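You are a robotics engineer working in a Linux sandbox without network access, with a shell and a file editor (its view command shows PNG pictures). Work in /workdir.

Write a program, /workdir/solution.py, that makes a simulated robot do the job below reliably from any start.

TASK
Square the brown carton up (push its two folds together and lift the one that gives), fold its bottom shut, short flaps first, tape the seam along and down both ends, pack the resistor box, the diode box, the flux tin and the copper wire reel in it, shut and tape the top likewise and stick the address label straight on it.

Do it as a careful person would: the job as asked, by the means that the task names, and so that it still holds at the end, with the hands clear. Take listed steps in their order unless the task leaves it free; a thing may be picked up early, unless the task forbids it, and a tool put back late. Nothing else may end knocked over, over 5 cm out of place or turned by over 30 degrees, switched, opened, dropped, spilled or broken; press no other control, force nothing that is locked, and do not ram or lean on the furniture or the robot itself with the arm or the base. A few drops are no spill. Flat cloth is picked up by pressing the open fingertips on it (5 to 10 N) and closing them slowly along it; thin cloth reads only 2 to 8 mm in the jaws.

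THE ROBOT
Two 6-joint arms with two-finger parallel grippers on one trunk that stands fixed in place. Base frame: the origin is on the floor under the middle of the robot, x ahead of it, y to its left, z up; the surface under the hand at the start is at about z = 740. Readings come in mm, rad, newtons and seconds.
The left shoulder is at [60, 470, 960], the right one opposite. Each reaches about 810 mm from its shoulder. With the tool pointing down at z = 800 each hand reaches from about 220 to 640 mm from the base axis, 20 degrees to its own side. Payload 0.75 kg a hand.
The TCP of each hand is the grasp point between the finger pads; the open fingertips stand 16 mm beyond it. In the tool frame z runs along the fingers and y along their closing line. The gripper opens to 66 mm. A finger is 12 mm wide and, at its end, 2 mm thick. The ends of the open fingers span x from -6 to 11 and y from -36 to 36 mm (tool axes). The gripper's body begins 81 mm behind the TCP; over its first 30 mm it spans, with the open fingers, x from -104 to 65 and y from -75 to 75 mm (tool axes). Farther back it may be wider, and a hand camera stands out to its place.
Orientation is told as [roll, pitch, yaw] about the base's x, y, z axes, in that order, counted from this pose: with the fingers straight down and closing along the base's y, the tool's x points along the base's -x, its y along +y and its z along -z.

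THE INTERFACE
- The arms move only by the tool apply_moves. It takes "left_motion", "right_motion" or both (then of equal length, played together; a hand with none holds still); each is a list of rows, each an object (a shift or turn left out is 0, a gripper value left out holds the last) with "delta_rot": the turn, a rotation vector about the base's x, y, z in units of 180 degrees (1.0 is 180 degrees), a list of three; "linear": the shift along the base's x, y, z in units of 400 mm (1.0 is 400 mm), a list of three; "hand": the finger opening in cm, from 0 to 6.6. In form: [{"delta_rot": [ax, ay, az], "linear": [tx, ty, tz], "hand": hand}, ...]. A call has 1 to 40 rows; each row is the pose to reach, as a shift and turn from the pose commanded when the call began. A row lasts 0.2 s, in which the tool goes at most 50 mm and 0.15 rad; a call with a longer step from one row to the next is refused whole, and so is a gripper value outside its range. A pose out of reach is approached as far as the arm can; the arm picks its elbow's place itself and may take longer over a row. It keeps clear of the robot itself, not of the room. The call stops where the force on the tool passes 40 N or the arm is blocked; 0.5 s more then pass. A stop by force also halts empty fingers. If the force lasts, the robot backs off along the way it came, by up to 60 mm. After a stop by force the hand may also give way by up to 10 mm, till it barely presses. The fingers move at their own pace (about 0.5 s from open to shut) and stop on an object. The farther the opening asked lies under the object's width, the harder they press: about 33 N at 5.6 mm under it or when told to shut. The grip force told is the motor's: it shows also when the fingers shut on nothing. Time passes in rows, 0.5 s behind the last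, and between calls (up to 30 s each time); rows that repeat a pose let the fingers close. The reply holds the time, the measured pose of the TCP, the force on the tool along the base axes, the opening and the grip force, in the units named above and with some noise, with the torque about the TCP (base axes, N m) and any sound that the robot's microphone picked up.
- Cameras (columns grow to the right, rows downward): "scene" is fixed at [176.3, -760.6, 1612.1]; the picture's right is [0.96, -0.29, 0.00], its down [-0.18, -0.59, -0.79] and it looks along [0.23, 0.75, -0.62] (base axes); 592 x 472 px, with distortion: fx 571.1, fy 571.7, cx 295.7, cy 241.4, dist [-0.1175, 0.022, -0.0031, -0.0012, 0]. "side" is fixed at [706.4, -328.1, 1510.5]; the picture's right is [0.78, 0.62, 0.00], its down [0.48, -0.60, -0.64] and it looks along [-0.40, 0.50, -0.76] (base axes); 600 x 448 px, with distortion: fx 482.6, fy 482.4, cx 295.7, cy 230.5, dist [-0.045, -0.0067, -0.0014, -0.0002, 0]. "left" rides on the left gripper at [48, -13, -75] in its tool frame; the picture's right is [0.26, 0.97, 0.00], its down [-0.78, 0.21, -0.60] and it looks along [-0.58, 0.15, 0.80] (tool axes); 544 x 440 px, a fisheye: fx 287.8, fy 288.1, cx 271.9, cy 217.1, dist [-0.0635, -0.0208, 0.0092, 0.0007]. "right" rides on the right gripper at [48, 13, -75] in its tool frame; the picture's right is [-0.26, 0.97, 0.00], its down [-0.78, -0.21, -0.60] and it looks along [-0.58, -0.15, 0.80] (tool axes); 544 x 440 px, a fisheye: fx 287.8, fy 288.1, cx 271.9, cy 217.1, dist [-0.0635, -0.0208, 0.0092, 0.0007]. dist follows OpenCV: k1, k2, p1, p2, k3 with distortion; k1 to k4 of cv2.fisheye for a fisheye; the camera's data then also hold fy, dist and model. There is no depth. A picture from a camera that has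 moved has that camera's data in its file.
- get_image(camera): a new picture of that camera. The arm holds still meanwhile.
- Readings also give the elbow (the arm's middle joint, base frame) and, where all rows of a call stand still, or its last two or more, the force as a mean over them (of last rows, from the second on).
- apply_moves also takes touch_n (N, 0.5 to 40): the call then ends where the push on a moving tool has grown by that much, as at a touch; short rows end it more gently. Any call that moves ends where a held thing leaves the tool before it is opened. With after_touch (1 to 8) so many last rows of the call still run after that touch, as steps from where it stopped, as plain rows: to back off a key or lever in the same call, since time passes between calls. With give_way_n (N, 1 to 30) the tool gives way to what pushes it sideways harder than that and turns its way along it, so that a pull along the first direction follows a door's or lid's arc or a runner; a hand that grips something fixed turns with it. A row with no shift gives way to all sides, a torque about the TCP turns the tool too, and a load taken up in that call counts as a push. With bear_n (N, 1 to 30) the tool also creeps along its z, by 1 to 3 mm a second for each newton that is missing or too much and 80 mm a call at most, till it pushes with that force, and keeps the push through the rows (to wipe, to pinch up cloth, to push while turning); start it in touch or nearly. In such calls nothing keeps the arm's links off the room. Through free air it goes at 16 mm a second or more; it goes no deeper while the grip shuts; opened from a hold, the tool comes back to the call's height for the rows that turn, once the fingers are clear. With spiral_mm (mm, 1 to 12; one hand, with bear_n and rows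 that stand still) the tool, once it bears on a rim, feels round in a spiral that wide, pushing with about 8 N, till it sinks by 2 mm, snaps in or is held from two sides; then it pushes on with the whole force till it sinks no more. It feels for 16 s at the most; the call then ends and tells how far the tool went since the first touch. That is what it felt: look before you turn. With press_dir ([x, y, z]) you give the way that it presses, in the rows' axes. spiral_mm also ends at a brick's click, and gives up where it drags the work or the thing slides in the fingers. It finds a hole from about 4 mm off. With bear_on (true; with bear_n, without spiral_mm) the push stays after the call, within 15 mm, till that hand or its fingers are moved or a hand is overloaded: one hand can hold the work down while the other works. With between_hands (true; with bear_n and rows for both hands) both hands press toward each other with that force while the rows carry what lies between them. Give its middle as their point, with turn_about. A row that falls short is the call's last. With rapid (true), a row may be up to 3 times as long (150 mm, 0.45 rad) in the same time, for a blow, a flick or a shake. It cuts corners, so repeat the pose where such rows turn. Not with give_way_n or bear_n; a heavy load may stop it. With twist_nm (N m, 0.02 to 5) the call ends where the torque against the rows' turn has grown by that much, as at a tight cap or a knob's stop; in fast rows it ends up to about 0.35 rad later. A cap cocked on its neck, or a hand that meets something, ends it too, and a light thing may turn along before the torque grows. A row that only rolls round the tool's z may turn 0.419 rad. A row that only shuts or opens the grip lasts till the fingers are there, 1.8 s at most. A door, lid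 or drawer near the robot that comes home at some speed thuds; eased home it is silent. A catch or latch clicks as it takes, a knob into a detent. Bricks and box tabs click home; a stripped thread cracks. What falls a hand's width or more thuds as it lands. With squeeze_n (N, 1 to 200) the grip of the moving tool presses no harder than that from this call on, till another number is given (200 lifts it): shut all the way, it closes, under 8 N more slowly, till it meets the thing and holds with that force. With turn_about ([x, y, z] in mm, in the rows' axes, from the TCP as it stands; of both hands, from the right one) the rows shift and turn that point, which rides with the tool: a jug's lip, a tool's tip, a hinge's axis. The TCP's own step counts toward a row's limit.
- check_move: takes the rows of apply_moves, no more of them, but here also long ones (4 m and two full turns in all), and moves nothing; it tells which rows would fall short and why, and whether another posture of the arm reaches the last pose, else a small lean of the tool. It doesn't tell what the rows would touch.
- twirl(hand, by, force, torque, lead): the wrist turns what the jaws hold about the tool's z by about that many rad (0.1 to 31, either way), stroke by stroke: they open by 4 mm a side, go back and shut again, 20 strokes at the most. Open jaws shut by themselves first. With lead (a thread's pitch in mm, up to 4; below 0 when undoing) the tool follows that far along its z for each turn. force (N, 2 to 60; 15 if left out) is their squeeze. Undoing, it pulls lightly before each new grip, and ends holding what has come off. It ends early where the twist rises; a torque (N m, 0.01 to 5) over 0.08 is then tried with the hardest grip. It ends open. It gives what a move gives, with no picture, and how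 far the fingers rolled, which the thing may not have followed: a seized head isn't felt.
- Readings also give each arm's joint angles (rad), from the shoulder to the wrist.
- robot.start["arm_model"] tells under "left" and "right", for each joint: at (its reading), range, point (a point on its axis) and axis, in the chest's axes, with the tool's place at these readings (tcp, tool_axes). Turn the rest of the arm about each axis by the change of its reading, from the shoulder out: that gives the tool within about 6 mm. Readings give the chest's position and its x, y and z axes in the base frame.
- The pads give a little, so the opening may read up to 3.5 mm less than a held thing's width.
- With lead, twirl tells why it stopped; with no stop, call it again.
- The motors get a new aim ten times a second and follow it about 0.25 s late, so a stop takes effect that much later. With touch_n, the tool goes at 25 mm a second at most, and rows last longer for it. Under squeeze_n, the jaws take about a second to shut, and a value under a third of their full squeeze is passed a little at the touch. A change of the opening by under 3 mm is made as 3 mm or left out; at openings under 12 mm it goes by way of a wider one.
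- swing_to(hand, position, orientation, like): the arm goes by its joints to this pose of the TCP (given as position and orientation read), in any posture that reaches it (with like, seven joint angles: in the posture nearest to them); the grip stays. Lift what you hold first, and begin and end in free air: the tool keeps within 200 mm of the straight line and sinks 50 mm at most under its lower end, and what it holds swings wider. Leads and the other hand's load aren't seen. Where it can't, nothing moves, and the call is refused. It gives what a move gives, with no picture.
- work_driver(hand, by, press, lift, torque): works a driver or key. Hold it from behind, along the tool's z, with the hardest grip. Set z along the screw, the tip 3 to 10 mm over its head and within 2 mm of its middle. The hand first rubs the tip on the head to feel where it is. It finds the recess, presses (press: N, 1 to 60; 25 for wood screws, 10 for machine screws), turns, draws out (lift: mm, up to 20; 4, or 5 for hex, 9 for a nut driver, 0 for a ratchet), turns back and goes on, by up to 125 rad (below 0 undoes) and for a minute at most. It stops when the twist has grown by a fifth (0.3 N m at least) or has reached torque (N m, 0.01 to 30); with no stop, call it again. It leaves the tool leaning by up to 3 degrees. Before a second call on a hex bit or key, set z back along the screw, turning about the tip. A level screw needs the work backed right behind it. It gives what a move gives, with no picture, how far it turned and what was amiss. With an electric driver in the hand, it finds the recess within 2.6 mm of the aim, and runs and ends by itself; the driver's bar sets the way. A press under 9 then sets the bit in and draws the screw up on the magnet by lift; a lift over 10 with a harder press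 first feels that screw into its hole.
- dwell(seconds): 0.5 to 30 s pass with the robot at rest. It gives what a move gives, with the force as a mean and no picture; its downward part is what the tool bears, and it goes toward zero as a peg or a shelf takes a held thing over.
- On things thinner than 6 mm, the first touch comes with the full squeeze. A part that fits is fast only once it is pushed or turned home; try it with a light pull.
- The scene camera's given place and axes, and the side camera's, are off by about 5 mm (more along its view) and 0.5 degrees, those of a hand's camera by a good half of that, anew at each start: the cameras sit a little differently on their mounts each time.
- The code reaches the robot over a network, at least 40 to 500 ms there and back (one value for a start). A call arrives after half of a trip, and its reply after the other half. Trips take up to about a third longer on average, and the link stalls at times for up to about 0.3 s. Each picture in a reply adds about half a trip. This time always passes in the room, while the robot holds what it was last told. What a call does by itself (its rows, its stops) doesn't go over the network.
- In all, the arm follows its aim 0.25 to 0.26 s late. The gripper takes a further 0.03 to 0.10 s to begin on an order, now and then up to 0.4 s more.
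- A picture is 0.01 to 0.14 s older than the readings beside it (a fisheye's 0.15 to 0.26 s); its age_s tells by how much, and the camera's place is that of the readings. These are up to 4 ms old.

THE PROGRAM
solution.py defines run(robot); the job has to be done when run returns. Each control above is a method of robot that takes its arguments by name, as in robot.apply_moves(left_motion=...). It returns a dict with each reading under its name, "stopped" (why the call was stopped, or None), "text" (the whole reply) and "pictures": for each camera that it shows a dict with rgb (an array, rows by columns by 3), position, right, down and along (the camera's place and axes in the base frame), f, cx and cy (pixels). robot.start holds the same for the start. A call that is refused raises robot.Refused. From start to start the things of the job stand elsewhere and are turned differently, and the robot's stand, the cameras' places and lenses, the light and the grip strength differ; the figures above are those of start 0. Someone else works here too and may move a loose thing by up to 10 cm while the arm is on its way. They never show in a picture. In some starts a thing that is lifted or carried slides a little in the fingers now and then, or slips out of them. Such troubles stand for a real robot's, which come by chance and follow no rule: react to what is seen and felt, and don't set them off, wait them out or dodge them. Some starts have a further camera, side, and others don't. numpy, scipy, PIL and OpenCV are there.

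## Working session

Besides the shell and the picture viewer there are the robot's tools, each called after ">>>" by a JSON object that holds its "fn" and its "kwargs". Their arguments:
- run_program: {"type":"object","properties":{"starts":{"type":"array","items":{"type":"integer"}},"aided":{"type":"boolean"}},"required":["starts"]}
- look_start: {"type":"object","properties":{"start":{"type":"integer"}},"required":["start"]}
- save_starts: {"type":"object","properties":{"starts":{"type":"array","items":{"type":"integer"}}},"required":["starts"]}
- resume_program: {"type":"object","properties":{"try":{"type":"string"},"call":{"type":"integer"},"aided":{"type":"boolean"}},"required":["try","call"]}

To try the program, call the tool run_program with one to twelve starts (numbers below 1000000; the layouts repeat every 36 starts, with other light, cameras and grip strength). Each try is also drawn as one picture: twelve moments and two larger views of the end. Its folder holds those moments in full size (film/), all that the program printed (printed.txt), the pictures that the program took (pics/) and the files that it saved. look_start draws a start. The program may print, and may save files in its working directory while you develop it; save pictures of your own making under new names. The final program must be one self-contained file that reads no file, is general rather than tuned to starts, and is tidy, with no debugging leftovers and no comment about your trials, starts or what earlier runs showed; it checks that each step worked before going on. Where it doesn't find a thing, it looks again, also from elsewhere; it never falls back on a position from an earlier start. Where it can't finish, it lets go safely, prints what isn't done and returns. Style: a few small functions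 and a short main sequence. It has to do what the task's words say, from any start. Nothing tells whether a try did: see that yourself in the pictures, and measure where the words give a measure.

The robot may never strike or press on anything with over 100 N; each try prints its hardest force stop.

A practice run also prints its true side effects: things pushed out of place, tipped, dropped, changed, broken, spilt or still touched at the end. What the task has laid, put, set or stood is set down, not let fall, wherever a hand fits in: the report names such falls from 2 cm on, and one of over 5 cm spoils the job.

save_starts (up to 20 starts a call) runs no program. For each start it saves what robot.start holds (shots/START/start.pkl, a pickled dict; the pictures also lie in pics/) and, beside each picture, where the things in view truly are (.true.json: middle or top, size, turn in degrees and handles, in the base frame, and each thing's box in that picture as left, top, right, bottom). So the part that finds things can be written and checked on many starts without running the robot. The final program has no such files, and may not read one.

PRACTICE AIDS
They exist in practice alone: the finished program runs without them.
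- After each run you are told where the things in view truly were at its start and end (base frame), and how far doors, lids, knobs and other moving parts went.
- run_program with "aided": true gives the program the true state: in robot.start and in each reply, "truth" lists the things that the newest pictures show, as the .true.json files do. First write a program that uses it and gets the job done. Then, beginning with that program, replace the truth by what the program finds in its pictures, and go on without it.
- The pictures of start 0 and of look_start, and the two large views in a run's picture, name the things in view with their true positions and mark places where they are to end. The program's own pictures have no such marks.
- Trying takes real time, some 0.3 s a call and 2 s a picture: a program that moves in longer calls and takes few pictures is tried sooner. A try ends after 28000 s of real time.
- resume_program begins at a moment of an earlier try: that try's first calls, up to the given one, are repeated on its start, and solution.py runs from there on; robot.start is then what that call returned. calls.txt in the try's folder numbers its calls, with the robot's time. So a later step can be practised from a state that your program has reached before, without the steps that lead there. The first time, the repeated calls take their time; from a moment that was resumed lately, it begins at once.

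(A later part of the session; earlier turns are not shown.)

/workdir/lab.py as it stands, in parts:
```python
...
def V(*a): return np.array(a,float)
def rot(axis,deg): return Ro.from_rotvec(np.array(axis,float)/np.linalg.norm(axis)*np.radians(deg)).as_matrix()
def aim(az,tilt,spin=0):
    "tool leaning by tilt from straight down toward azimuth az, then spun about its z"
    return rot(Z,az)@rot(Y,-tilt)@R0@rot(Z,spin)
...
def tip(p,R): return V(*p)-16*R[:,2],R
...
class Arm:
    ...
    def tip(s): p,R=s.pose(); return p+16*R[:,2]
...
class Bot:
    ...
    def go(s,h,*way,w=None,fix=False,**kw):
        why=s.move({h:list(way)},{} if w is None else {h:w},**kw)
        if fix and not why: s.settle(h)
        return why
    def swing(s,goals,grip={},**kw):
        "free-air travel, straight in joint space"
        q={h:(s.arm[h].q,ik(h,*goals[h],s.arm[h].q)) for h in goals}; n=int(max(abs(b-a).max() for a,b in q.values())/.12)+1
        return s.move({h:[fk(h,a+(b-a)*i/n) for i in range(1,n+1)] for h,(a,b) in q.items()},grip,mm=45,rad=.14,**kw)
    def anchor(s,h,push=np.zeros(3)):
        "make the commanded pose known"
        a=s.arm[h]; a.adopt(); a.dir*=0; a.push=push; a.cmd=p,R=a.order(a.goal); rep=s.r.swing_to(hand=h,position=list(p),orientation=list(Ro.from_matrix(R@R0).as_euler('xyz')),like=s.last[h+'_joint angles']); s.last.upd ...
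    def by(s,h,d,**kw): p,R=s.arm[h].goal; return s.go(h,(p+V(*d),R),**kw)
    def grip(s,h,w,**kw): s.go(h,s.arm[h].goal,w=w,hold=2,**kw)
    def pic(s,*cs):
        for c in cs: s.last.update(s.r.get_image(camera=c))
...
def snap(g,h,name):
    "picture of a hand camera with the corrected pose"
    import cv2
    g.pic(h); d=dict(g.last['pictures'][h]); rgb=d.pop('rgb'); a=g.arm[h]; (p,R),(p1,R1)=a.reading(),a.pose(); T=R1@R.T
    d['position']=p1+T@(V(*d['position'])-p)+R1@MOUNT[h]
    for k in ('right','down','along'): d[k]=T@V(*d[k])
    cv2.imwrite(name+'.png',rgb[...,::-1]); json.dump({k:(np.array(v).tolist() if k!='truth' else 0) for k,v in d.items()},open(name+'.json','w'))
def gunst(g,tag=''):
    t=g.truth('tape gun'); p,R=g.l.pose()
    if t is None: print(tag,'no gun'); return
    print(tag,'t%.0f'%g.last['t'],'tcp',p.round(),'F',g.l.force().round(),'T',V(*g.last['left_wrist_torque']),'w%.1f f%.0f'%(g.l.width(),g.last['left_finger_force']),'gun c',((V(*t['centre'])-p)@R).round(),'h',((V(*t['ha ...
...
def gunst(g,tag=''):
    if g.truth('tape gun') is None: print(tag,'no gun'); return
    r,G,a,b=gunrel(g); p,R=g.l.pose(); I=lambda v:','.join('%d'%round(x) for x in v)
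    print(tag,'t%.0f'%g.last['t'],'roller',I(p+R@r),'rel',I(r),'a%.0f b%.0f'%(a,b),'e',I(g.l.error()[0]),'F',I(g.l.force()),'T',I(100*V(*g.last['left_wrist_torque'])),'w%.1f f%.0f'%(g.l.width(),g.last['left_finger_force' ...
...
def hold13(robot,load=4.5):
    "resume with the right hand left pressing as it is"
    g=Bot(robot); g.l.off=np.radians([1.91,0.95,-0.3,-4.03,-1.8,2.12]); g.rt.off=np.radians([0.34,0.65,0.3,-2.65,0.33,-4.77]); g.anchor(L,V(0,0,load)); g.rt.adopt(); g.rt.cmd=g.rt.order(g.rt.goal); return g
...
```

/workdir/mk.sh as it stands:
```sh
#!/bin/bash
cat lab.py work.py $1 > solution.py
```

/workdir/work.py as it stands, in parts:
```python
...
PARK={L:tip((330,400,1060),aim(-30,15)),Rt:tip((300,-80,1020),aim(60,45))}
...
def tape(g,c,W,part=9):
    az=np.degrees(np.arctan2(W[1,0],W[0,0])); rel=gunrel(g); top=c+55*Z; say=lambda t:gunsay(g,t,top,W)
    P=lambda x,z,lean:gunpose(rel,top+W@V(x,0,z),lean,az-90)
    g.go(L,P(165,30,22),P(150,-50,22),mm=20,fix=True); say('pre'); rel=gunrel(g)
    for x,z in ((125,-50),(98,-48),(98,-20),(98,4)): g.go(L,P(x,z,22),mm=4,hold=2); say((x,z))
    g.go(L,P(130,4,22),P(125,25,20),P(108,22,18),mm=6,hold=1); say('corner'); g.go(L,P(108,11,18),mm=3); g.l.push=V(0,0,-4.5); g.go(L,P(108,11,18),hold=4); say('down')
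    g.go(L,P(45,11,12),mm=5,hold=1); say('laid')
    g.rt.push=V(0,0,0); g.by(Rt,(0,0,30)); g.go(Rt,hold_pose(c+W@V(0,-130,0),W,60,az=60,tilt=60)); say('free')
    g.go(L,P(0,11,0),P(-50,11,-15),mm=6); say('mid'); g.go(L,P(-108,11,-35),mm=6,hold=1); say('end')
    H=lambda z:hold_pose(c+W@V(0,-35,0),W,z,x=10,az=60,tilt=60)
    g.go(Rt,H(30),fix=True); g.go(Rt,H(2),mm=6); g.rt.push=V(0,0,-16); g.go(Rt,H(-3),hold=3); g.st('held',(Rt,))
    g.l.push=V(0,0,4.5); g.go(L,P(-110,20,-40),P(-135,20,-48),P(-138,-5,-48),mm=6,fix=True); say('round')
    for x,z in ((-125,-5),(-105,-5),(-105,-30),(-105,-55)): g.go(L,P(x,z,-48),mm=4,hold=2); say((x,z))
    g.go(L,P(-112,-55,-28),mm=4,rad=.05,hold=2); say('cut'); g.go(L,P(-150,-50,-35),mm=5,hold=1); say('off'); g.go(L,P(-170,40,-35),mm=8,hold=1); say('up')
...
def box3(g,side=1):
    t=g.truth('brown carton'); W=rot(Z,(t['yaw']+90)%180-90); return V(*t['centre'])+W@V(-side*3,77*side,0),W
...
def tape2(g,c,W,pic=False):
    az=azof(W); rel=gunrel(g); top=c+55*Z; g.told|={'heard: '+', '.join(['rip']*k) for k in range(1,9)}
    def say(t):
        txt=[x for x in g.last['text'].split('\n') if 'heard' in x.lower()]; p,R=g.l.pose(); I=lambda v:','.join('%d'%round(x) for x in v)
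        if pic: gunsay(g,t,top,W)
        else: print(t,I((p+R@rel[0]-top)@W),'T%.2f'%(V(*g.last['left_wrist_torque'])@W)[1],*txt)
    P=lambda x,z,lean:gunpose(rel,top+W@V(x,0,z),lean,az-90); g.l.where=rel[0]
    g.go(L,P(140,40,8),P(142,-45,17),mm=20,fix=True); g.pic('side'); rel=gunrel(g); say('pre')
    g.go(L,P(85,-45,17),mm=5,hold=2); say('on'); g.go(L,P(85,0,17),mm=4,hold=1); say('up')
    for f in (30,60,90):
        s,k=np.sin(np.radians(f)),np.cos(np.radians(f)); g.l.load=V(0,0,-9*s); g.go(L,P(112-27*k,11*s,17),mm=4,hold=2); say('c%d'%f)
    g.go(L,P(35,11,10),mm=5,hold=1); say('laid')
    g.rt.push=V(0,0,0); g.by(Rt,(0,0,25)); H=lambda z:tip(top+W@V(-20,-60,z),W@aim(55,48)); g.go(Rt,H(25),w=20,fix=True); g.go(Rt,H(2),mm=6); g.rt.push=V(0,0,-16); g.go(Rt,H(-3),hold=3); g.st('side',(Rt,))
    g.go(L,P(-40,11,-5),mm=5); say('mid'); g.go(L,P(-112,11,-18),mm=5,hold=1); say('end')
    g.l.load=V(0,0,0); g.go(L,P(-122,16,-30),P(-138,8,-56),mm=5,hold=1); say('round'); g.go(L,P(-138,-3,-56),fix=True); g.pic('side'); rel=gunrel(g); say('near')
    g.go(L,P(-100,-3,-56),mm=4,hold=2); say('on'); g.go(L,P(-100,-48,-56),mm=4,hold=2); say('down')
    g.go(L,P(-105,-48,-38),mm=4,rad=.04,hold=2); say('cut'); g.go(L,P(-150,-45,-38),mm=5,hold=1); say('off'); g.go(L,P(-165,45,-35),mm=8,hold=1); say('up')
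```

>>> {"fn": "resume_program", "kwargs": {"try": "077_start13", "call": 508, "aided": true}}

```text
start 13: the program crashed; ended at 843 s after 5 calls; force stops 0; side effects: pc carton back top is still touched; pc carton front top is still touched; picture: runs/078_start13/film.png
truly, at the start (base frame, mm): resistor box middle [296.0, 14.0, 755.0], turned 74.0 degrees; brown carton inside top [395.0, 345.0, 818.0], turned -90.0 degrees; diode box middle [450.0, 29.0, 754.0], turned 63.0 degrees; flux tin middle [406.0, -80.0, 753.0], turned -90.0 degrees; copper wire reel middle [320.0, -96.0, 756.0], turned -90.0 degrees; address label middle [545.0, -25.0, 815.0], turned -90.0 degrees; brown carton left bottom flap middle [355.0, 380.0, 748.0], turned to 0.0 degrees (shut 90.0, open 0.0); brown carton front bottom flap middle [351.0, 345.0, 742.0], turned to 0.0 degrees (shut 90.0, open 0.0); brown carton left wall middle [440.0, 380.0, 748.0], turned to 2.0 degrees (shut 90.0, open 0.0); brown carton back bottom flap middle [351.0, 195.0, 751.0], turned to 0.0 degrees (shut 90.0, open 0.0); brown carton right bottom flap middle [355.0, 160.0, 744.0], turned to -0.0 degrees (shut 90.0, open 0.0); red tape gun middle [443.0, 550.0, 769.0], turned 0.0 degrees; brown carton left top flap middle [525.0, 380.0, 748.0], turned to 0.0 degrees (shut 90.0, open 0.0); black banana plug middle [329.0, -191.0, 746.0], turned 90.0 degrees; brown carton front top flap middle [529.0, 345.0, 742.0], turned to 0.0 degrees (shut 90.0, open 0.0); brown carton back wall middle [440.0, 195.0, 751.0], turned to 178.0 degrees (shut 90.0, open 0.0)
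truly, at the end (base frame, mm): brown carton middle [455.0, 129.0, 792.0], turned -144.0 degrees; resistor box middle [399.0, 149.0, 762.0], turned 125.0 degrees; brown carton inside top [410.0, 192.0, 748.0], turned -144.0 degrees; diode box middle [451.0, 175.0, 760.0], turned 128.0 degrees; copper wire reel middle [401.0, 237.0, 762.0], turned 77.0 degrees; address label middle [545.0, -25.0, 815.0], turned -90.0 degrees; brown carton back top flap middle [383.0, 220.0, 849.0], turned to 81.7 degrees (shut 90.0, open 0.0); brown carton right top flap middle [347.0, 148.0, 835.0], turned to 95.6 degrees (shut 90.0, open 0.0); brown carton front top flap middle [433.0, 160.0, 847.0], turned to 84.4 degrees (shut 90.0, open 0.0); brown carton back wall middle [361.0, 251.0, 792.0], turned to 92.3 degrees (shut 90.0, open 0.0); brown carton left top flap middle [469.0, 232.0, 836.0], turned to 95.2 degrees (shut 90.0, open 0.0); brown carton right wall middle [317.0, 125.0, 792.0], turned to 87.7 degrees (shut 90.0, open 0.0); brown carton left wall middle [499.0, 255.0, 792.0], turned to 87.7 degrees (shut 90.0, open 0.0); brown carton left bottom flap middle [469.0, 232.0, 745.0], turned to 89.7 degrees (shut 90.0, open 0.0); label feeder middle [571.0, -25.0, 777.0], turned -90.0 degrees; blue banana plug middle [391.0, -188.0, 746.0], turned 90.0 degrees
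truly, parts that move: brown carton left bottom flap turns from 90 (shut) to 0 (open) degrees: 0 at the start, 0 to 89.7 on the way, 89.7 at the end; brown carton front bottom flap turns from 90 (shut) to 0 (open) degrees: 0 at the start, 0 to 0 on the way, 0 at the end; brown carton left wall turns from 90 (shut) to 0 (open) degrees: 2 at the start, 2 to 87.7 on the way, 87.7 at the end; brown carton back bottom flap turns from 90 (shut) to 0 (open) degrees: 0 at the start, 0 to 0 on the way, 0 at the end; brown carton right bottom flap turns from 90 (shut) to 0 (open) degrees: -0 at the start, -0 to -0 on the way, -0 at the end; brown carton left top flap turns from 90 (shut) to 0 (open) degrees: 0 at the start, 0 to 95.8 on the way, 95.2 at the end; brown carton front top flap turns from 90 (shut) to 0 (open) degrees: 0 at the start, 0 to 90.5 on the way, 84.4 at the end; brown carton back wall turns from 90 (shut) to 0 (open) degrees: 178 at the start, 92.3 to 178 on the way, 92.3 at the end
UNREACH left [ 441.62  237.99 1098.78] [ 0.45  0.82  0.2   0.34  2.47 -0.63]
UNREACH left [ 454.64  223.73 1102.36] [ 0.47  0.84  0.2   0.36  2.51 -0.63]
UNREACH left [ 467.66  209.48 1105.93] [ 0.48  0.87  0.2   0.38  2.54 -0.62]
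TEXT left hand out of reach, approached as far as the arm can: row 10 (row 10: joint 5 at its end (1 is at the shoulder); short by 18.0 mm and 0.087 rad)
STOP left hand out of reach, approached as far as the arm can: row 10 (row 10: joint 5 at its end (1 is at the shoulder); short by 18.0 mm and 0.087 rad)
Traceback (most recent call last):
  File "solution.py", line 390, in run
    g=hold13(robot); g.pic('side'); c,W=box3(g); tape2(g,c,W,True); snap(g,Rt,'right1')
                                                 ~~~~~^^^^^^^^^^^^
  File "solution.py", line 379, in tape2
    g.go(L,P(140,40,8),P(142,-45,17),mm=20,fix=True); g.pic('side'); rel=gunrel(g); say('pre')
                                                                         ~~~~~~^^^
  File "solution.py", line 146, in gunrel
    t=g.truth('tape gun'); p,R=g.l.pose(); c=(V(*t['centre'])-p)@R; h=(V(*t['handles'][0])-p)@R; d=c-h
                                                 ~^^^^^^^^^^
TypeError: 'NoneType' object is not subscriptable
```

View /workdir/runs/078_start13/film.png

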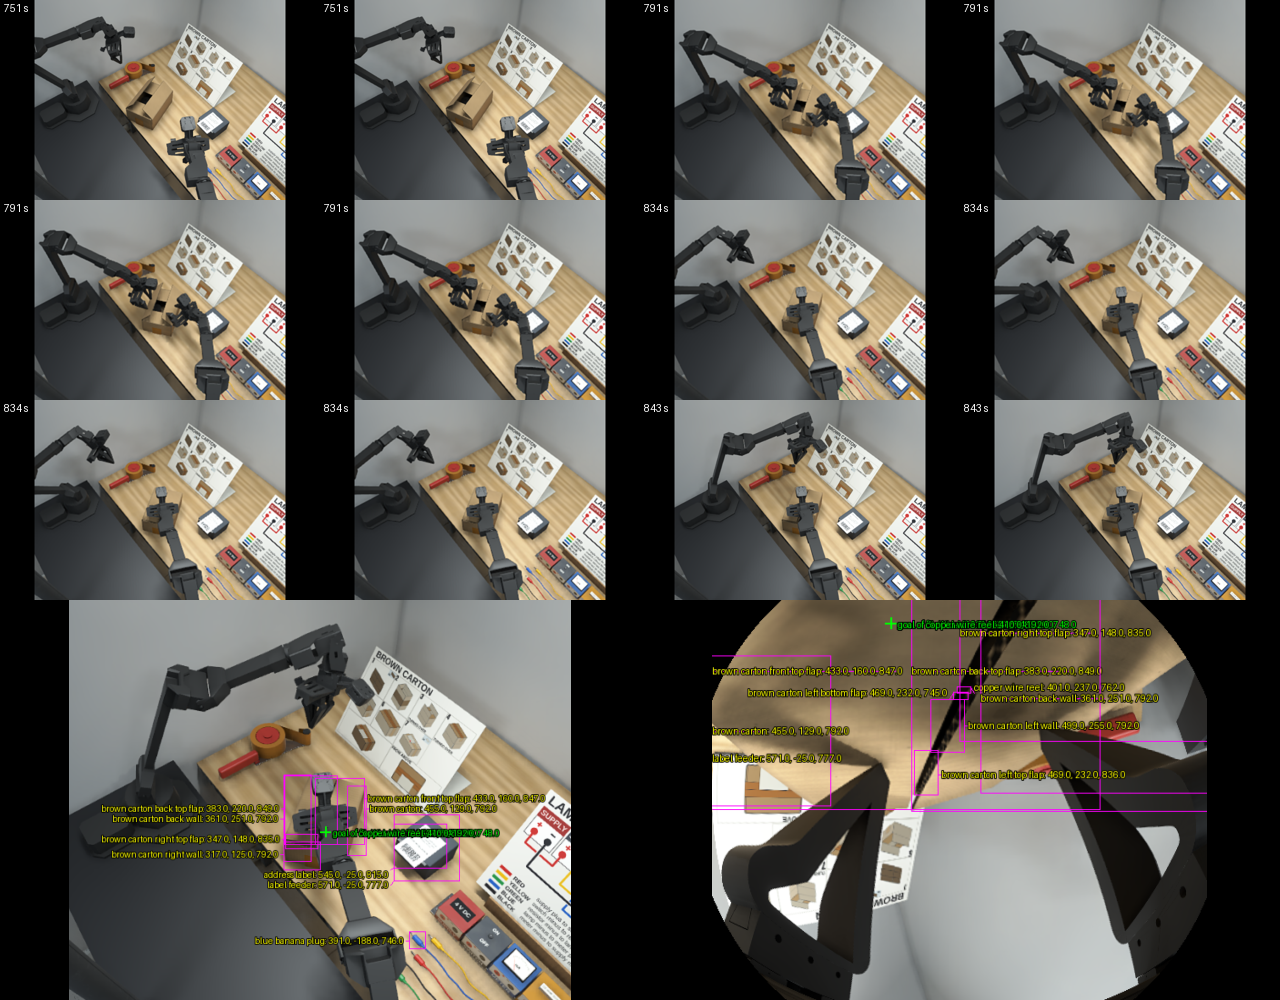

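```bash
cd /workdir && cat runs/078_start13/printed.txt | head; tail -8 runs/078_start13/calls.txt; tail -8 runs/077_start13/calls.txt; head -3 runs/077_start13/calls.txt
```

```text
UNREACH left [ 441.62  237.99 1098.78] [ 0.45  0.82  0.2   0.34  2.47 -0.63]
UNREACH left [ 454.64  223.73 1102.36] [ 0.47  0.84  0.2   0.36  2.51 -0.63]
UNREACH left [ 467.66  209.48 1105.93] [ 0.48  0.87  0.2   0.38  2.54 -0.62]
TEXT left hand out of reach, approached as far as the arm can: row 10 (row 10: joint 5 at its end (1 is at the shoulder); short by 18.0 mm and 0.087 rad)
STOP left hand out of reach, approached as far as the arm can: row 10 (row 10: joint 5 at its end (1 is at the shoulder); short by 18.0 mm and 0.087 rad)
Traceback (most recent call last):
506 836.1 s apply_moves
507 837.2 s apply_moves
508 837.3 s get_image
509 838.3 s swing_to
510 838.5 s get_image
511 841.3 s apply_moves
512 842.3 s swing_to
513 842.6 s get_image
501 824.2 s apply_moves
502 825.8 s apply_moves
503 827.2 s apply_moves
504 832.1 s apply_moves
505 837.0 s apply_moves
506 838.7 s apply_moves
507 839.7 s apply_moves
508 839.9 s get_image
1 0.9 s swing_to
2 1.8 s swing_to
3 1.9 s get_image
```

```bash
cd /workdir && paste runs/077_start13/calls.txt runs/078_start13/calls.txt | awk '{d=$2-$6; if ((d-p)>0.15||(p-d)>0.15) print; p=d}' | head -20; cat runs/077_start13/printed.txt | head -3; sed -n '452,460p' runs/077_start13/calls.txt
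```

```text
504 832.1 s apply_moves	504 829.5 s apply_moves
	509 838.3 s swing_to
	510 838.5 s get_image
	511 841.3 s apply_moves
	512 842.3 s swing_to
	513 842.6 s get_image
shoved t763 |l 392,269,803 e1,-1,2 F-5,3,2 w66 | [carton 413,115,792 y-174.0 t90] bt38 ft47 lb89 lt95 lw87@514,202,792 rt96 rw87@291,179,792
[401.97 190.26 792.  ] 6.000000000000001
steered t777 |l 354,247,803 e2,0,1 F2,2,-4 w66 |r 451,117,806 e-3,1,-2 F-5,-10,2 w66 | [carton 455,130,792 y-144.0 t90] bt37 ft47 lb89 lt95 lw87@499,256,792 rb89 rt95 rw87@317,125,792
452 748.1 s apply_moves
453 750.8 s apply_moves
454 751.0 s get_image
455 751.9 s swing_to
456 753.0 s swing_to
457 753.2 s get_image
458 756.8 s apply_moves
459 758.3 s apply_moves
460 760.0 s apply_moves
```

```bash
cd /workdir && sed -n '492,508p' runs/077_start13/calls.txt; cat > e32.py <<'E'
def take2(g,x0,y0,tilt):
    R=aim(0,0); g.swing({L:tip((x0,y0-20,930),R)},{L:45})
    g.go(L,tip((x0,y0,790),R),fix=True); g.go(L,tip((x0,y0,752),R),mm=10,fix=True)
    g.grip(L,0); g.pic('side'); gunst(g,'grip'); g.l.push=V(0,0,3); c=V(x0+226,y0,740); d=V(x0,y0,768)-c
    for a,t in ((10,0),(20,5),(30,10),(40,15),(50,20),(60,20),(68,20)): g.go(L,(c+rot(Y,a)@d,aim(0,t)),mm=15); gunst(g,str(a))
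    g.l.push=V(0,0,4.5)
    for P in ((V(480,500,1100),aim(-15,20)),(V(440,400,1190),aim(-55,35)),(V(440,400,1200),aim(-55,tilt))): g.go(L,P,mm=20,hold=2); gunst(g,'w')
    g.go(L,(V(470,380,1190),aim(-63,tilt-24)),mm=20,fix=True); g.pic('side'); gunst(g,'taken')
def run(robot):
    g=hold13(robot,0); g.pic('side'); c,W=box3(g); take2(g,355,530,58); tape2(g,c,W,True); snap(g,Rt,'right1')
    g.rt.push=V(0,0,0); g.by(Rt,(0,-30,60)); g.swing({Rt:PARK[Rt]}); g.go(L,(V(400,400,1200),aim(-63,35))); g.pic('side','scene','right')
E
./mk.sh e32.py
```

```text
492 811.5 s apply_moves
493 812.5 s apply_moves
494 814.7 s apply_moves
495 816.4 s apply_moves
496 818.3 s apply_moves
497 820.0 s apply_moves
498 821.0 s apply_moves
499 822.1 s apply_moves
500 823.2 s apply_moves
501 824.2 s apply_moves
502 825.8 s apply_moves
503 827.2 s apply_moves
504 832.1 s apply_moves
505 837.0 s apply_moves
506 838.7 s apply_moves
507 839.7 s apply_moves
508 839.9 s get_image
```

>>> {"fn": "resume_program", "kwargs": {"try": "077_start13", "call": 495, "aided": true}}

```text
start 13: the program ran to its end; ended at 937 s after 79 calls; force stops 1, the hardest at 40 N; side effects: pc gun is still touched; picture: runs/079_start13/film.png
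truly, at the start (base frame, mm): resistor box middle [296.0, 14.0, 755.0], turned 74.0 degrees; brown carton inside top [395.0, 345.0, 818.0], turned -90.0 degrees; diode box middle [450.0, 29.0, 754.0], turned 63.0 degrees; flux tin middle [406.0, -80.0, 753.0], turned -90.0 degrees; copper wire reel middle [320.0, -96.0, 756.0], turned -90.0 degrees; address label middle [545.0, -25.0, 815.0], turned -90.0 degrees; brown carton left bottom flap middle [355.0, 380.0, 748.0], turned to 0.0 degrees (shut 90.0, open 0.0); brown carton front bottom flap middle [351.0, 345.0, 742.0], turned to 0.0 degrees (shut 90.0, open 0.0); brown carton left wall middle [440.0, 380.0, 748.0], turned to 2.0 degrees (shut 90.0, open 0.0); brown carton back bottom flap middle [351.0, 195.0, 751.0], turned to 0.0 degrees (shut 90.0, open 0.0); brown carton right bottom flap middle [355.0, 160.0, 744.0], turned to -0.0 degrees (shut 90.0, open 0.0); red tape gun middle [443.0, 550.0, 769.0], turned 0.0 degrees; brown carton left top flap middle [525.0, 380.0, 748.0], turned to 0.0 degrees (shut 90.0, open 0.0); black banana plug middle [329.0, -191.0, 746.0], turned 90.0 degrees; brown carton front top flap middle [529.0, 345.0, 742.0], turned to 0.0 degrees (shut 90.0, open 0.0); brown carton back wall middle [440.0, 195.0, 751.0], turned to 178.0 degrees (shut 90.0, open 0.0)
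truly, at the end (base frame, mm): brown carton middle [512.0, 81.0, 792.0], turned -128.0 degrees; resistor box middle [455.0, 86.0, 761.0], turned 143.0 degrees; diode box middle [495.0, 124.0, 760.0], turned 144.0 degrees; flux tin middle [398.0, 126.0, 759.0], turned 86.0 degrees; copper wire reel middle [430.0, 169.0, 762.0], turned 92.0 degrees; address label middle [545.0, -25.0, 815.0], turned -90.0 degrees; red tape gun middle [406.0, 410.0, 1095.0], turned 111.0 degrees; brown carton right top flap middle [403.0, 69.0, 835.0], turned to 96.3 degrees (shut 90.0, open 0.0); brown carton right wall middle [380.0, 39.0, 792.0], turned to 87.7 degrees (shut 90.0, open 0.0); black banana plug middle [329.0, -191.0, 746.0], turned 90.0 degrees; brown carton back top flap middle [412.0, 153.0, 867.0], turned to 51.8 degrees (shut 90.0, open 0.0); green banana plug middle [298.0, -224.0, 746.0], turned 90.0 degrees; brown carton front top flap middle [488.0, 100.0, 866.0], turned to 53.2 degrees (shut 90.0, open 0.0); blue banana plug middle [391.0, -188.0, 746.0], turned 90.0 degrees; red banana plug middle [360.0, -226.0, 746.0], turned 90.0 degrees; yellow banana plug middle [422.0, -222.0, 746.0], turned 90.0 degrees
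truly, parts that move: brown carton left bottom flap turns from 90 (shut) to 0 (open) degrees: 0 at the start, 0 to 89.7 on the way, 89.7 at the end; brown carton front bottom flap turns from 90 (shut) to 0 (open) degrees: 0 at the start, 0 to 0 on the way, 0 at the end; brown carton left wall turns from 90 (shut) to 0 (open) degrees: 2 at the start, 2 to 87.7 on the way, 87.7 at the end; brown carton back bottom flap turns from 90 (shut) to 0 (open) degrees: 0 at the start, 0 to 0 on the way, 0 at the end; brown carton right bottom flap turns from 90 (shut) to 0 (open) degrees: -0 at the start, -0 to -0 on the way, -0 at the end; brown carton left top flap turns from 90 (shut) to 0 (open) degrees: 0 at the start, 0 to 95.8 on the way, 95.1 at the end; brown carton front top flap turns from 90 (shut) to 0 (open) degrees: 0 at the start, 0 to 90.5 on the way, 53.2 at the end; brown carton back wall turns from 90 (shut) to 0 (open) degrees: 178 at the start, 92.3 to 178 on the way, 92.3 at the end
f22
10 t828 roller 576,501,769 rel -215,-30,37 a9 b1 e 2,0,-1 F -1,0,-7 T -7,15,0 w22.0 f22
20 t829 roller 583,500,768 rel -199,-31,93 a24 b1 e 1,0,0 F -1,0,-7 T -6,15,2 w21.8 f22
30 t830 roller 592,500,766 rel -171,-30,141 a38 b1 e 0,1,1 F 1,1,-7 T -1,13,-1 w22.0 f22
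40 t832 roller 600,502,764 rel -134,-29,181 a52 b1 e 1,0,1 F 0,0,-8 T -5,17,-3 w22.0 f22
50 t833 roller 610,500,763 rel -86,-31,210 a67 b0 e -1,-1,0 F -6,0,-3 T -12,35,-4 w21.8 f22
60 t834 roller 619,499,760 rel -55,-30,221 a75 b1 e 0,0,1 F -6,-2,-5 T -8,11,3 w21.8 f22
68 t836 roller 630,500,758 rel -33,-30,226 a81 b1 e 0,0,1 F -6,-1,-5 T -13,13,0 w21.8 f22
w t838 roller 568,442,895 rel -23,-33,228 a83 b1 e 1,0,-1 F 0,0,-8 T 0,14,5 w21.8 f22
w t841 roller 472,283,987 rel 23,-39,232 a96 b1 e 1,1,0 F 1,0,-7 T 19,15,5 w21.8 f22
w t843 roller 475,288,996 rel 115,-38,203 a121 b1 e -2,-1,0 F 6,2,-2 T 19,31,-11 w21.8 f22
taken t848 roller 443,350,957 rel 118,-39,202 a121 b1 e 0,0,0 F 2,-1,-6 T -6,2,1 w21.8 f22
pre 143,0,-44 a121 b1 e 0,0,0 F -9,6,-7 T-0.16 455,129,792 -144.0
TEXT heard: rip, snap, rip
on 124,-1,-56 a120 b7 e -8,-4,-3 F 12,-6,-2 T-0.92 455,128,792 -144.0 heard: rip, snap, rip
up 124,3,-8 a120 b7 e -7,-5,-6 F -1,3,-8 T-0.97 455,128,792 -144.0 heard: rip, rip
c30 124,6,-16 a120 b7 e -7,-4,8 F -6,6,-7 T-0.65 455,128,792 -144.0
c60 124,11,-13 a121 b5 e -5,-4,12 F -7,7,-8 T-0.09 455,128,792 -144.0
c90 138,10,-14 a120 b5 e -6,-4,15 F -9,7,-8 T-0.10 455,128,792 -144.0
laid 123,14,-15 a120 b13 e -18,-11,10 F 14,-5,-1 T-1.64 455,128,792 -144.0
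TEXT heard: snap
TEXT stops so far: 1, the hardest at 40 N
STOP stopped in row 3 (right hand): the force on the tool passed its limit at 40 N (the readings are from after the stop); the commanded pose is now the measured one
side t883 |r 418,142,858 e1,-3,-8 F-2,-2,0 w20 | [carton 511,83,792 y-129.0 t90] bt80 ft68 lb89 lt95 lw87@519,216,792 rt96 rw87@380,41,792
mid -39,48,-19 a128 b-0 e -3,-3,26 F 1,-6,-2 T0.21 511,83,792 -129.0
end -112,44,-19 a129 b-1 e -2,-1,25 F 1,4,-7 T0.35 511,83,792 -129.0
round -131,31,-9 a129 b-1 e -3,1,12 F 5,5,-4 T0.60 511,83,792 -129.0
near -134,28,-8 a128 b-1 e 2,0,1 F 0,0,-2 T0.36 511,83,792 -129.0
on -104,9,-8 a131 b-1 e 2,2,2 F -6,-5,-5 T0.51 511,83,792 -129.0
down -106,8,-53 a131 b-2 e 2,3,2 F -1,1,-2 T0.43 511,83,792 -129.0
cut -110,9,-53 a130 b-1 e 1,1,3 F -4,-6,-5 T0.32 511,83,792 -129.0
off -159,7,-50 a131 b-2 e 2,1,2 F 4,5,-5 T0.41 511,83,792 -129.0
up -171,10,40 a130 b-2 e 1,-2,3 F -1,0,-8 T0.33 511,83,792 -129.0
```

```bash
cd /workdir && python - <<'E'
s=open('work.py').read()
a=s.index("    for f in (30,60,90):\n        s,k"); b=s.index("    g.go(L,P(35,11,10)")
s=s[:a]+"""    tq=lambda:(V(*g.last['left_wrist_torque'])@W)[1]; t0=tq()
    for z in range(4,33,4):
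        g.go(L,P(85,z,17),hold=1); say('z%d'%z)
        if tq()>t0+.45: break
    g.l.load=V(0,0,-9); g.go(L,P(85,11,15),mm=4,hold=3); say('down')
"""+s[b:]
s=s.replace("say('laid')\n    g.rt.push=V(0,0,0); g.by(Rt,(0,0,25))","say('laid'); snap(g,Rt,'right0'); snap(g,L,'left0')\n    g.rt.push=V(0,0,0); g.by(Rt,(0,0,25))")
open('work.py','w').write(s)
E
./mk.sh e32.py
```

```text
(no output)
```

>>> {"fn": "resume_program", "kwargs": {"try": "077_start13", "call": 495, "aided": true}}

```text
start 13: the program ran to its end; ended at 939 s after 86 calls; force stops 1, the hardest at 40 N; side effects: pc gun is still touched; picture: runs/080_start13/film.png
truly, at the start (base frame, mm): resistor box middle [296.0, 14.0, 755.0], turned 74.0 degrees; brown carton inside top [395.0, 345.0, 818.0], turned -90.0 degrees; diode box middle [450.0, 29.0, 754.0], turned 63.0 degrees; flux tin middle [406.0, -80.0, 753.0], turned -90.0 degrees; copper wire reel middle [320.0, -96.0, 756.0], turned -90.0 degrees; address label middle [545.0, -25.0, 815.0], turned -90.0 degrees; brown carton left bottom flap middle [355.0, 380.0, 748.0], turned to 0.0 degrees (shut 90.0, open 0.0); brown carton front bottom flap middle [351.0, 345.0, 742.0], turned to 0.0 degrees (shut 90.0, open 0.0); brown carton left wall middle [440.0, 380.0, 748.0], turned to 2.0 degrees (shut 90.0, open 0.0); brown carton back bottom flap middle [351.0, 195.0, 751.0], turned to 0.0 degrees (shut 90.0, open 0.0); brown carton right bottom flap middle [355.0, 160.0, 744.0], turned to -0.0 degrees (shut 90.0, open 0.0); red tape gun middle [443.0, 550.0, 769.0], turned 0.0 degrees; brown carton left top flap middle [525.0, 380.0, 748.0], turned to 0.0 degrees (shut 90.0, open 0.0); black banana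 plug middle [329.0, -191.0, 746.0], turned 90.0 degrees; brown carton front top flap middle [529.0, 345.0, 742.0], turned to 0.0 degrees (shut 90.0, open 0.0); brown carton back wall middle [440.0, 195.0, 751.0], turned to 178.0 degrees (shut 90.0, open 0.0)
truly, at the end (base frame, mm): brown carton middle [509.0, 80.0, 792.0], turned -132.0 degrees; resistor box middle [451.0, 89.0, 762.0], turned 138.0 degrees; address label middle [545.0, -25.0, 815.0], turned -90.0 degrees; red tape gun middle [402.0, 407.0, 1099.0], turned 119.0 degrees; brown carton right top flap middle [400.0, 76.0, 835.0], turned to 96.2 degrees (shut 90.0, open 0.0); brown carton right wall middle [376.0, 47.0, 792.0], turned to 87.7 degrees (shut 90.0, open 0.0); black banana plug middle [329.0, -191.0, 746.0], turned 90.0 degrees; green banana plug middle [298.0, -224.0, 746.0], turned 90.0 degrees; blue banana plug middle [391.0, -188.0, 746.0], turned 90.0 degrees; red banana plug middle [360.0, -226.0, 746.0], turned 90.0 degrees; brown carton front top flap middle [481.0, 106.0, 843.0], turned to 90.3 degrees (shut 90.0, open 0.0); brown carton back top flap middle [420.0, 153.0, 843.0], turned to 90.4 degrees (shut 90.0, open 0.0); yellow banana plug middle [422.0, -222.0, 746.0], turned 90.0 degrees; brown carton back wall middle [392.0, 179.0, 792.0], turned to 92.3 degrees (shut 90.0, open 0.0); label feeder middle [571.0, -25.0, 777.0], turned -90.0 degrees; brown carton left top flap middle [501.0, 183.0, 836.0], turned to 95.1 degrees (shut 90.0, open 0.0)
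truly, parts that move: brown carton left bottom flap turns from 90 (shut) to 0 (open) degrees: 0 at the start, 0 to 89.7 on the way, 89.7 at the end; brown carton front bottom flap turns from 90 (shut) to 0 (open) degrees: 0 at the start, 0 to 0 on the way, 0 at the end; brown carton left wall turns from 90 (shut) to 0 (open) degrees: 2 at the start, 2 to 87.7 on the way, 87.7 at the end; brown carton back bottom flap turns from 90 (shut) to 0 (open) degrees: 0 at the start, 0 to 0 on the way, 0 at the end; brown carton right bottom flap turns from 90 (shut) to 0 (open) degrees: -0 at the start, -0 to -0 on the way, -0 at the end; brown carton left top flap turns from 90 (shut) to 0 (open) degrees: 0 at the start, 0 to 95.2 on the way, 95.1 at the end; brown carton front top flap turns from 90 (shut) to 0 (open) degrees: 0 at the start, 0 to 90.5 on the way, 90.3 at the end; brown carton back wall turns from 90 (shut) to 0 (open) degrees: 178 at the start, 92.3 to 178 on the way, 92.3 at the end
,-8 T -2,12,-2 w21.8 f22
30 t837 roller 593,499,767 rel -174,-31,140 a38 b1 e 1,0,2 F -1,0,-7 T -6,12,5 w22.0 f22
40 t838 roller 602,497,764 rel -134,-32,180 a52 b0 e 0,-1,3 F 0,-1,-7 T -6,15,0 w22.0 f22
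50 t840 roller 609,500,761 rel -88,-30,209 a66 b1 e 2,-1,3 F -6,0,-2 T -15,37,-3 w22.0 f22
60 t841 roller 623,497,761 rel -59,-32,220 a74 b0 e 0,0,3 F -6,-1,-6 T -10,12,3 w22.0 f22
68 t842 roller 633,500,757 rel -37,-30,226 a80 b1 e 2,0,3 F -6,0,-4 T -11,13,-2 w21.8 f22
w t845 roller 567,443,889 rel -18,-33,230 a84 b1 e -2,0,2 F 0,0,-8 T 1,18,6 w21.8 f22
w t848 roller 477,287,983 rel 26,-37,233 a97 b1 e -2,-1,2 F 0,0,-7 T 23,15,3 w21.8 f22
w t850 roller 477,281,995 rel 109,-37,208 a119 b1 e -1,0,2 F 6,1,-1 T 23,32,-10 w21.8 f22
taken t852 roller 444,346,955 rel 115,-39,206 a120 b1 e 0,0,0 F -7,-1,-11 T -4,2,1 w21.8 f22
pre 143,2,-44 a120 b0 e 1,0,-1 F -6,5,-5 T-0.04 455,128,792 -144.0
on 125,1,-57 a120 b7 e -9,-5,-1 F 13,-6,-3 T-1.00 455,128,792 -144.0 heard: rip
TEXT heard: snap, rip, rip
up 126,1,-12 a120 b7 e -7,-5,-2 F 0,3,-8 T-0.91 455,128,792 -144.0 heard: snap, rip, rip
z4 122,2,-2 a120 b7 e -6,-4,-7 F -3,5,-6 T-0.76 455,128,792 -144.0
z8 122,1,-1 a120 b7 e -5,-4,-5 F -1,5,-3 T-0.54 455,128,792 -144.0 heard: rip
z12 118,0,1 a120 b6 e -5,-3,-2 F -3,7,-6 T-0.57 455,128,792 -144.0
z16 117,2,5 a120 b7 e -3,-3,-2 F -5,6,-7 T-0.35 455,128,792 -144.0
down 123,13,-15 a120 b6 e -10,-6,15 F 10,-6,-1 T-0.37 455,128,792 -144.0
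laid 123,14,-17 a120 b13 e -20,-9,13 F 14,-4,-1 T-1.64 455,128,792 -144.0 heard: rip
TEXT heard: snap
TEXT stops so far: 1, the hardest at 40 N
STOP stopped in row 4 (right hand): the force on the tool passed its limit at 40 N (the readings are from after the stop); the commanded pose is now the measured one
side t887 |r 421,138,851 e1,0,-1 F5,8,-1 w20 | [carton 509,80,792 y-132.0 t90] bt90 ft90 lb89 lt95 lw87@526,212,792 rt96 rw87@375,47,792
mid -35,52,-20 a128 b1 e -5,-1,29 F 2,-6,-2 T0.21 509,80,792 -132.0
end -110,47,-16 a128 b0 e -2,-1,24 F 2,6,-8 T0.34 509,80,792 -132.0
round -131,34,-7 a129 b-1 e -5,2,11 F 5,5,-5 T0.59 509,80,792 -132.0
near -132,30,-5 a128 b-1 e 0,-1,0 F 0,0,-8 T0.63 509,80,792 -132.0
on -94,14,-7 a131 b-2 e -6,2,3 F -6,-4,-5 T0.50 509,80,792 -132.0
down -97,15,-52 a133 b-2 e -5,3,2 F 1,1,-3 T0.60 509,80,792 -132.0
cut -105,15,-58 a131 b-2 e -5,0,7 F -4,-4,-6 T0.30 509,80,792 -132.0
off -158,12,-48 a131 b-3 e 0,-1,0 F 4,4,-5 T0.44 509,80,792 -132.0
up -167,15,38 a131 b-2 e -4,-2,4 F 0,0,-7 T0.39 509,80,792 -132.0
```

```bash
cd /workdir && python - <<'E'
s=open('work.py').read()
a=s.index("    tq=lambda:"); b=s.index("    g.go(L,P(35,11,10)")
s=s[:a]+"""    g.go(L,P(85,20,17),mm=3,hold=1); say('z20'); g.go(L,P(80,22,17),P(68,16,17),mm=3,hold=1); say('over')
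    g.l.load=V(0,0,-9); g.go(L,P(68,11,15),mm=4,hold=3); say('down')
"""+s[b:]
s=s.replace("g.rt.push=V(0,0,0); g.by(Rt,(0,0,25))","g.anchor(Rt); g.by(Rt,(0,0,25))")
open('work.py','w').write(s)
s=open('e32.py').read()
s=s.replace("; gunst(g,str(a))","").replace("; gunst(g,'w')","")
open('e32.py','w').write(s)
E
./mk.sh e32.py
```

```text
(no output)
```

>>> {"fn": "resume_program", "kwargs": {"try": "077_start13", "call": 495, "aided": true}}

```text
start 13: the program ran to its end; ended at 936 s after 80 calls; force stops 0; side effects: pc gun is still touched; picture: runs/081_start13/film.png
truly, at the start (base frame, mm): resistor box middle [296.0, 14.0, 755.0], turned 74.0 degrees; brown carton inside top [395.0, 345.0, 818.0], turned -90.0 degrees; diode box middle [450.0, 29.0, 754.0], turned 63.0 degrees; flux tin middle [406.0, -80.0, 753.0], turned -90.0 degrees; copper wire reel middle [320.0, -96.0, 756.0], turned -90.0 degrees; address label middle [545.0, -25.0, 815.0], turned -90.0 degrees; brown carton left bottom flap middle [355.0, 380.0, 748.0], turned to 0.0 degrees (shut 90.0, open 0.0); brown carton front bottom flap middle [351.0, 345.0, 742.0], turned to 0.0 degrees (shut 90.0, open 0.0); brown carton left wall middle [440.0, 380.0, 748.0], turned to 2.0 degrees (shut 90.0, open 0.0); brown carton back bottom flap middle [351.0, 195.0, 751.0], turned to 0.0 degrees (shut 90.0, open 0.0); brown carton right bottom flap middle [355.0, 160.0, 744.0], turned to -0.0 degrees (shut 90.0, open 0.0); red tape gun middle [443.0, 550.0, 769.0], turned 0.0 degrees; brown carton left top flap middle [525.0, 380.0, 748.0], turned to 0.0 degrees (shut 90.0, open 0.0); black banana plug middle [329.0, -191.0, 746.0], turned 90.0 degrees; brown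 carton front top flap middle [529.0, 345.0, 742.0], turned to 0.0 degrees (shut 90.0, open 0.0); brown carton back wall middle [440.0, 195.0, 751.0], turned to 178.0 degrees (shut 90.0, open 0.0)
truly, at the end (base frame, mm): brown carton middle [455.0, 128.0, 792.0], turned -144.0 degrees; resistor box middle [400.0, 148.0, 762.0], turned 125.0 degrees; address label middle [545.0, -25.0, 815.0], turned -90.0 degrees; red tape gun middle [408.0, 398.0, 1104.0], turned -123.0 degrees; black banana plug middle [329.0, -191.0, 746.0], turned 90.0 degrees; brown carton right top flap middle [347.0, 147.0, 835.0], turned to 95.6 degrees (shut 90.0, open 0.0); green banana plug middle [298.0, -224.0, 746.0], turned 90.0 degrees; blue banana plug middle [391.0, -188.0, 746.0], turned 90.0 degrees; brown carton right wall middle [317.0, 124.0, 792.0], turned to 87.7 degrees (shut 90.0, open 0.0); red banana plug middle [360.0, -226.0, 746.0], turned 90.0 degrees; brown carton front top flap middle [432.0, 159.0, 843.0], turned to 90.4 degrees (shut 90.0, open 0.0); yellow banana plug middle [422.0, -222.0, 746.0], turned 90.0 degrees; brown carton back top flap middle [383.0, 219.0, 843.0], turned to 90.3 degrees (shut 90.0, open 0.0); label feeder middle [571.0, -25.0, 777.0], turned -90.0 degrees; brown carton left top flap middle [468.0, 231.0, 836.0], turned to 95.1 degrees (shut 90.0, open 0.0); brown carton back wall middle [360.0, 250.0, 792.0], turned to 92.3 degrees (shut 90.0, open 0.0)
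truly, parts that move: brown carton left bottom flap turns from 90 (shut) to 0 (open) degrees: 0 at the start, 0 to 89.7 on the way, 89.7 at the end; brown carton front bottom flap turns from 90 (shut) to 0 (open) degrees: 0 at the start, 0 to 0 on the way, 0 at the end; brown carton left wall turns from 90 (shut) to 0 (open) degrees: 2 at the start, 2 to 87.7 on the way, 87.7 at the end; brown carton back bottom flap turns from 90 (shut) to 0 (open) degrees: 0 at the start, 0 to 0 on the way, 0 at the end; brown carton right bottom flap turns from 90 (shut) to 0 (open) degrees: -0 at the start, -0 to -0 on the way, -0 at the end; brown carton left top flap turns from 90 (shut) to 0 (open) degrees: 0 at the start, 0 to 95.2 on the way, 95.1 at the end; brown carton front top flap turns from 90 (shut) to 0 (open) degrees: 0 at the start, 0 to 90.5 on the way, 90.4 at the end; brown carton back wall turns from 90 (shut) to 0 (open) degrees: 178 at the start, 92.3 to 178 on the way, 92.3 at the end
grip t833 roller 570,497,769 rel -217,-33,-1 a-0 b0 e 1,0,0 F 3,1,0 T 11,-7,2 w21.8 f22
taken t854 roller 441,353,956 rel 122,-39,201 a122 b1 e 0,0,0 F 1,1,-7 T -4,21,-8 w21.8 f22
pre 146,0,-47 a122 b1 e 0,0,0 F 0,-1,-2 T-0.17 455,128,792 -144.0
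on 125,1,-55 a122 b7 e -9,-6,-4 F 13,-6,-2 T-1.13 455,128,792 -144.0 heard: rip
up 123,5,-13 a122 b6 e -8,-6,-1 F 3,2,-8 T-1.16 455,128,792 -144.0 heard: rip, rip
z20 117,6,5 a122 b7 e -6,-5,3 F -4,6,-6 T-0.65 455,128,792 -144.0 heard: rip
over 80,1,9 a122 b4 e -1,-1,-1 F 8,-6,-1 T0.06 455,128,792 -144.0
down 69,-2,9 a120 b0 e -2,-4,0 F 7,-6,5 T0.52 455,128,792 -144.0 heard: rip
laid 36,-2,8 a121 b-0 e -2,-4,0 F 5,-4,7 T0.45 455,128,792 -144.0 heard: rip, rip
side t885 |r 426,129,848 e1,0,-4 F5,6,23 w20 | [carton 455,128,792 y-144.0 t90] bt90 ft90 lb89 lt95 lw87@498,254,792 rt95 rw87@317,123,792
mid -37,-1,8 a121 b-1 e -3,-4,0 F 3,-6,7 T0.05 455,128,792 -144.0 heard: rip, rip, rip, rip
end -88,-4,8 a121 b3 e -4,0,3 F 2,4,3 T-0.44 455,128,792 -144.0 heard: rip, rip
round -130,-3,6 a122 b-1 e -2,0,1 F 6,5,-5 T0.63 455,128,792 -144.0 heard: rip
near -133,-8,-4 a122 b-1 e -1,0,-1 F -5,-6,-5 T0.37 455,128,792 -144.0
on -126,-11,-23 a120 b-6 e 5,-2,-2 F -10,-6,-4 T1.27 455,128,792 -144.0 heard: rip
TEXT heard: rip, snap, rip
down -127,-12,-70 a120 b-6 e 6,-1,1 F -6,-1,-1 T1.30 455,128,792 -144.0 heard: rip, snap, rip
TEXT heard: snap
cut -131,-11,-58 a120 b-5 e 4,0,-1 F -5,-5,-2 T0.49 455,128,792 -144.0 heard: snap
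off -166,-7,-54 a120 b-6 e -3,0,0 F 5,4,-5 T0.39 455,128,792 -144.0
up -183,-7,38 a119 b-5 e -2,-2,-2 F 0,0,-8 T0.36 455,128,792 -144.0
```

```bash
cd /workdir && ls runs/081_start13 runs/081_start13/pics | tail -30; cat last.py; python - <<'E'
import cv2,glob,numpy as np
d='runs/081_start13/'
f=sorted(glob.glob(d+'pics/*.png'))[-3:]+[d+'right0.png',d+'left0.png',d+'right1.png']
ims=[cv2.resize(cv2.imread(x),(600,470)) for x in f]
cv2.imwrite('v/a.png',np.vstack([np.hstack(ims[:3]),np.hstack(ims[3:])]))
E
```

```text
616_left.json
616_left.png
623_side.json
623_side.png
625_side.json
625_side.png
628_side.json
628_side.png
631_side.json
631_side.png
632_side.json
632_side.png
634_side.json
634_side.png
636_side.json
636_side.png
638_side.json
638_side.png
640_side.json
640_side.png
642_side.json
642_side.png
643_right.json
643_right.png
647_side.json
647_side.png
648_scene.json
648_scene.png
649_right.json
649_right.png
import sys,glob,cv2,numpy as np
# last.py cam n scale [crop]: montage of last n pictures of that camera in the newest run
d=sorted(glob.glob('runs/*'))[-1]; cam,n,s=sys.argv[1],int(sys.argv[2]),float(sys.argv[3]); c=[int(x) for x in sys.argv[4:8]]
fs=sorted(glob.glob(d+'/pics/*_%s.png'%cam))[-n:] or sorted(glob.glob(d+'/%s*.png'%cam))[-n:]; ims=[]
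for f in fs:
    im=cv2.imread(f)
    if c: im=im[c[1]:c[3],c[0]:c[2]]
    im=cv2.resize(im,None,fx=s,fy=s,interpolation=cv2.INTER_CUBIC if s>1 else cv2.INTER_AREA); cv2.putText(im,f.split('/')[-1][:-4],(2,12),0,.45,(0,255,255)); ims.append(im)
k=max(1,min(len(ims),1850//ims[0].shape[1])); k=int(np.ceil(len(ims)/np.ceil(len(ims)/k))); ims+=[ims[0]*0]*(-len(ims)%k)
cv2.imwrite('v/a.png',np.vstack([np.hstack(ims[i:i+k]) for i in range(0,len(ims),k)]))
```

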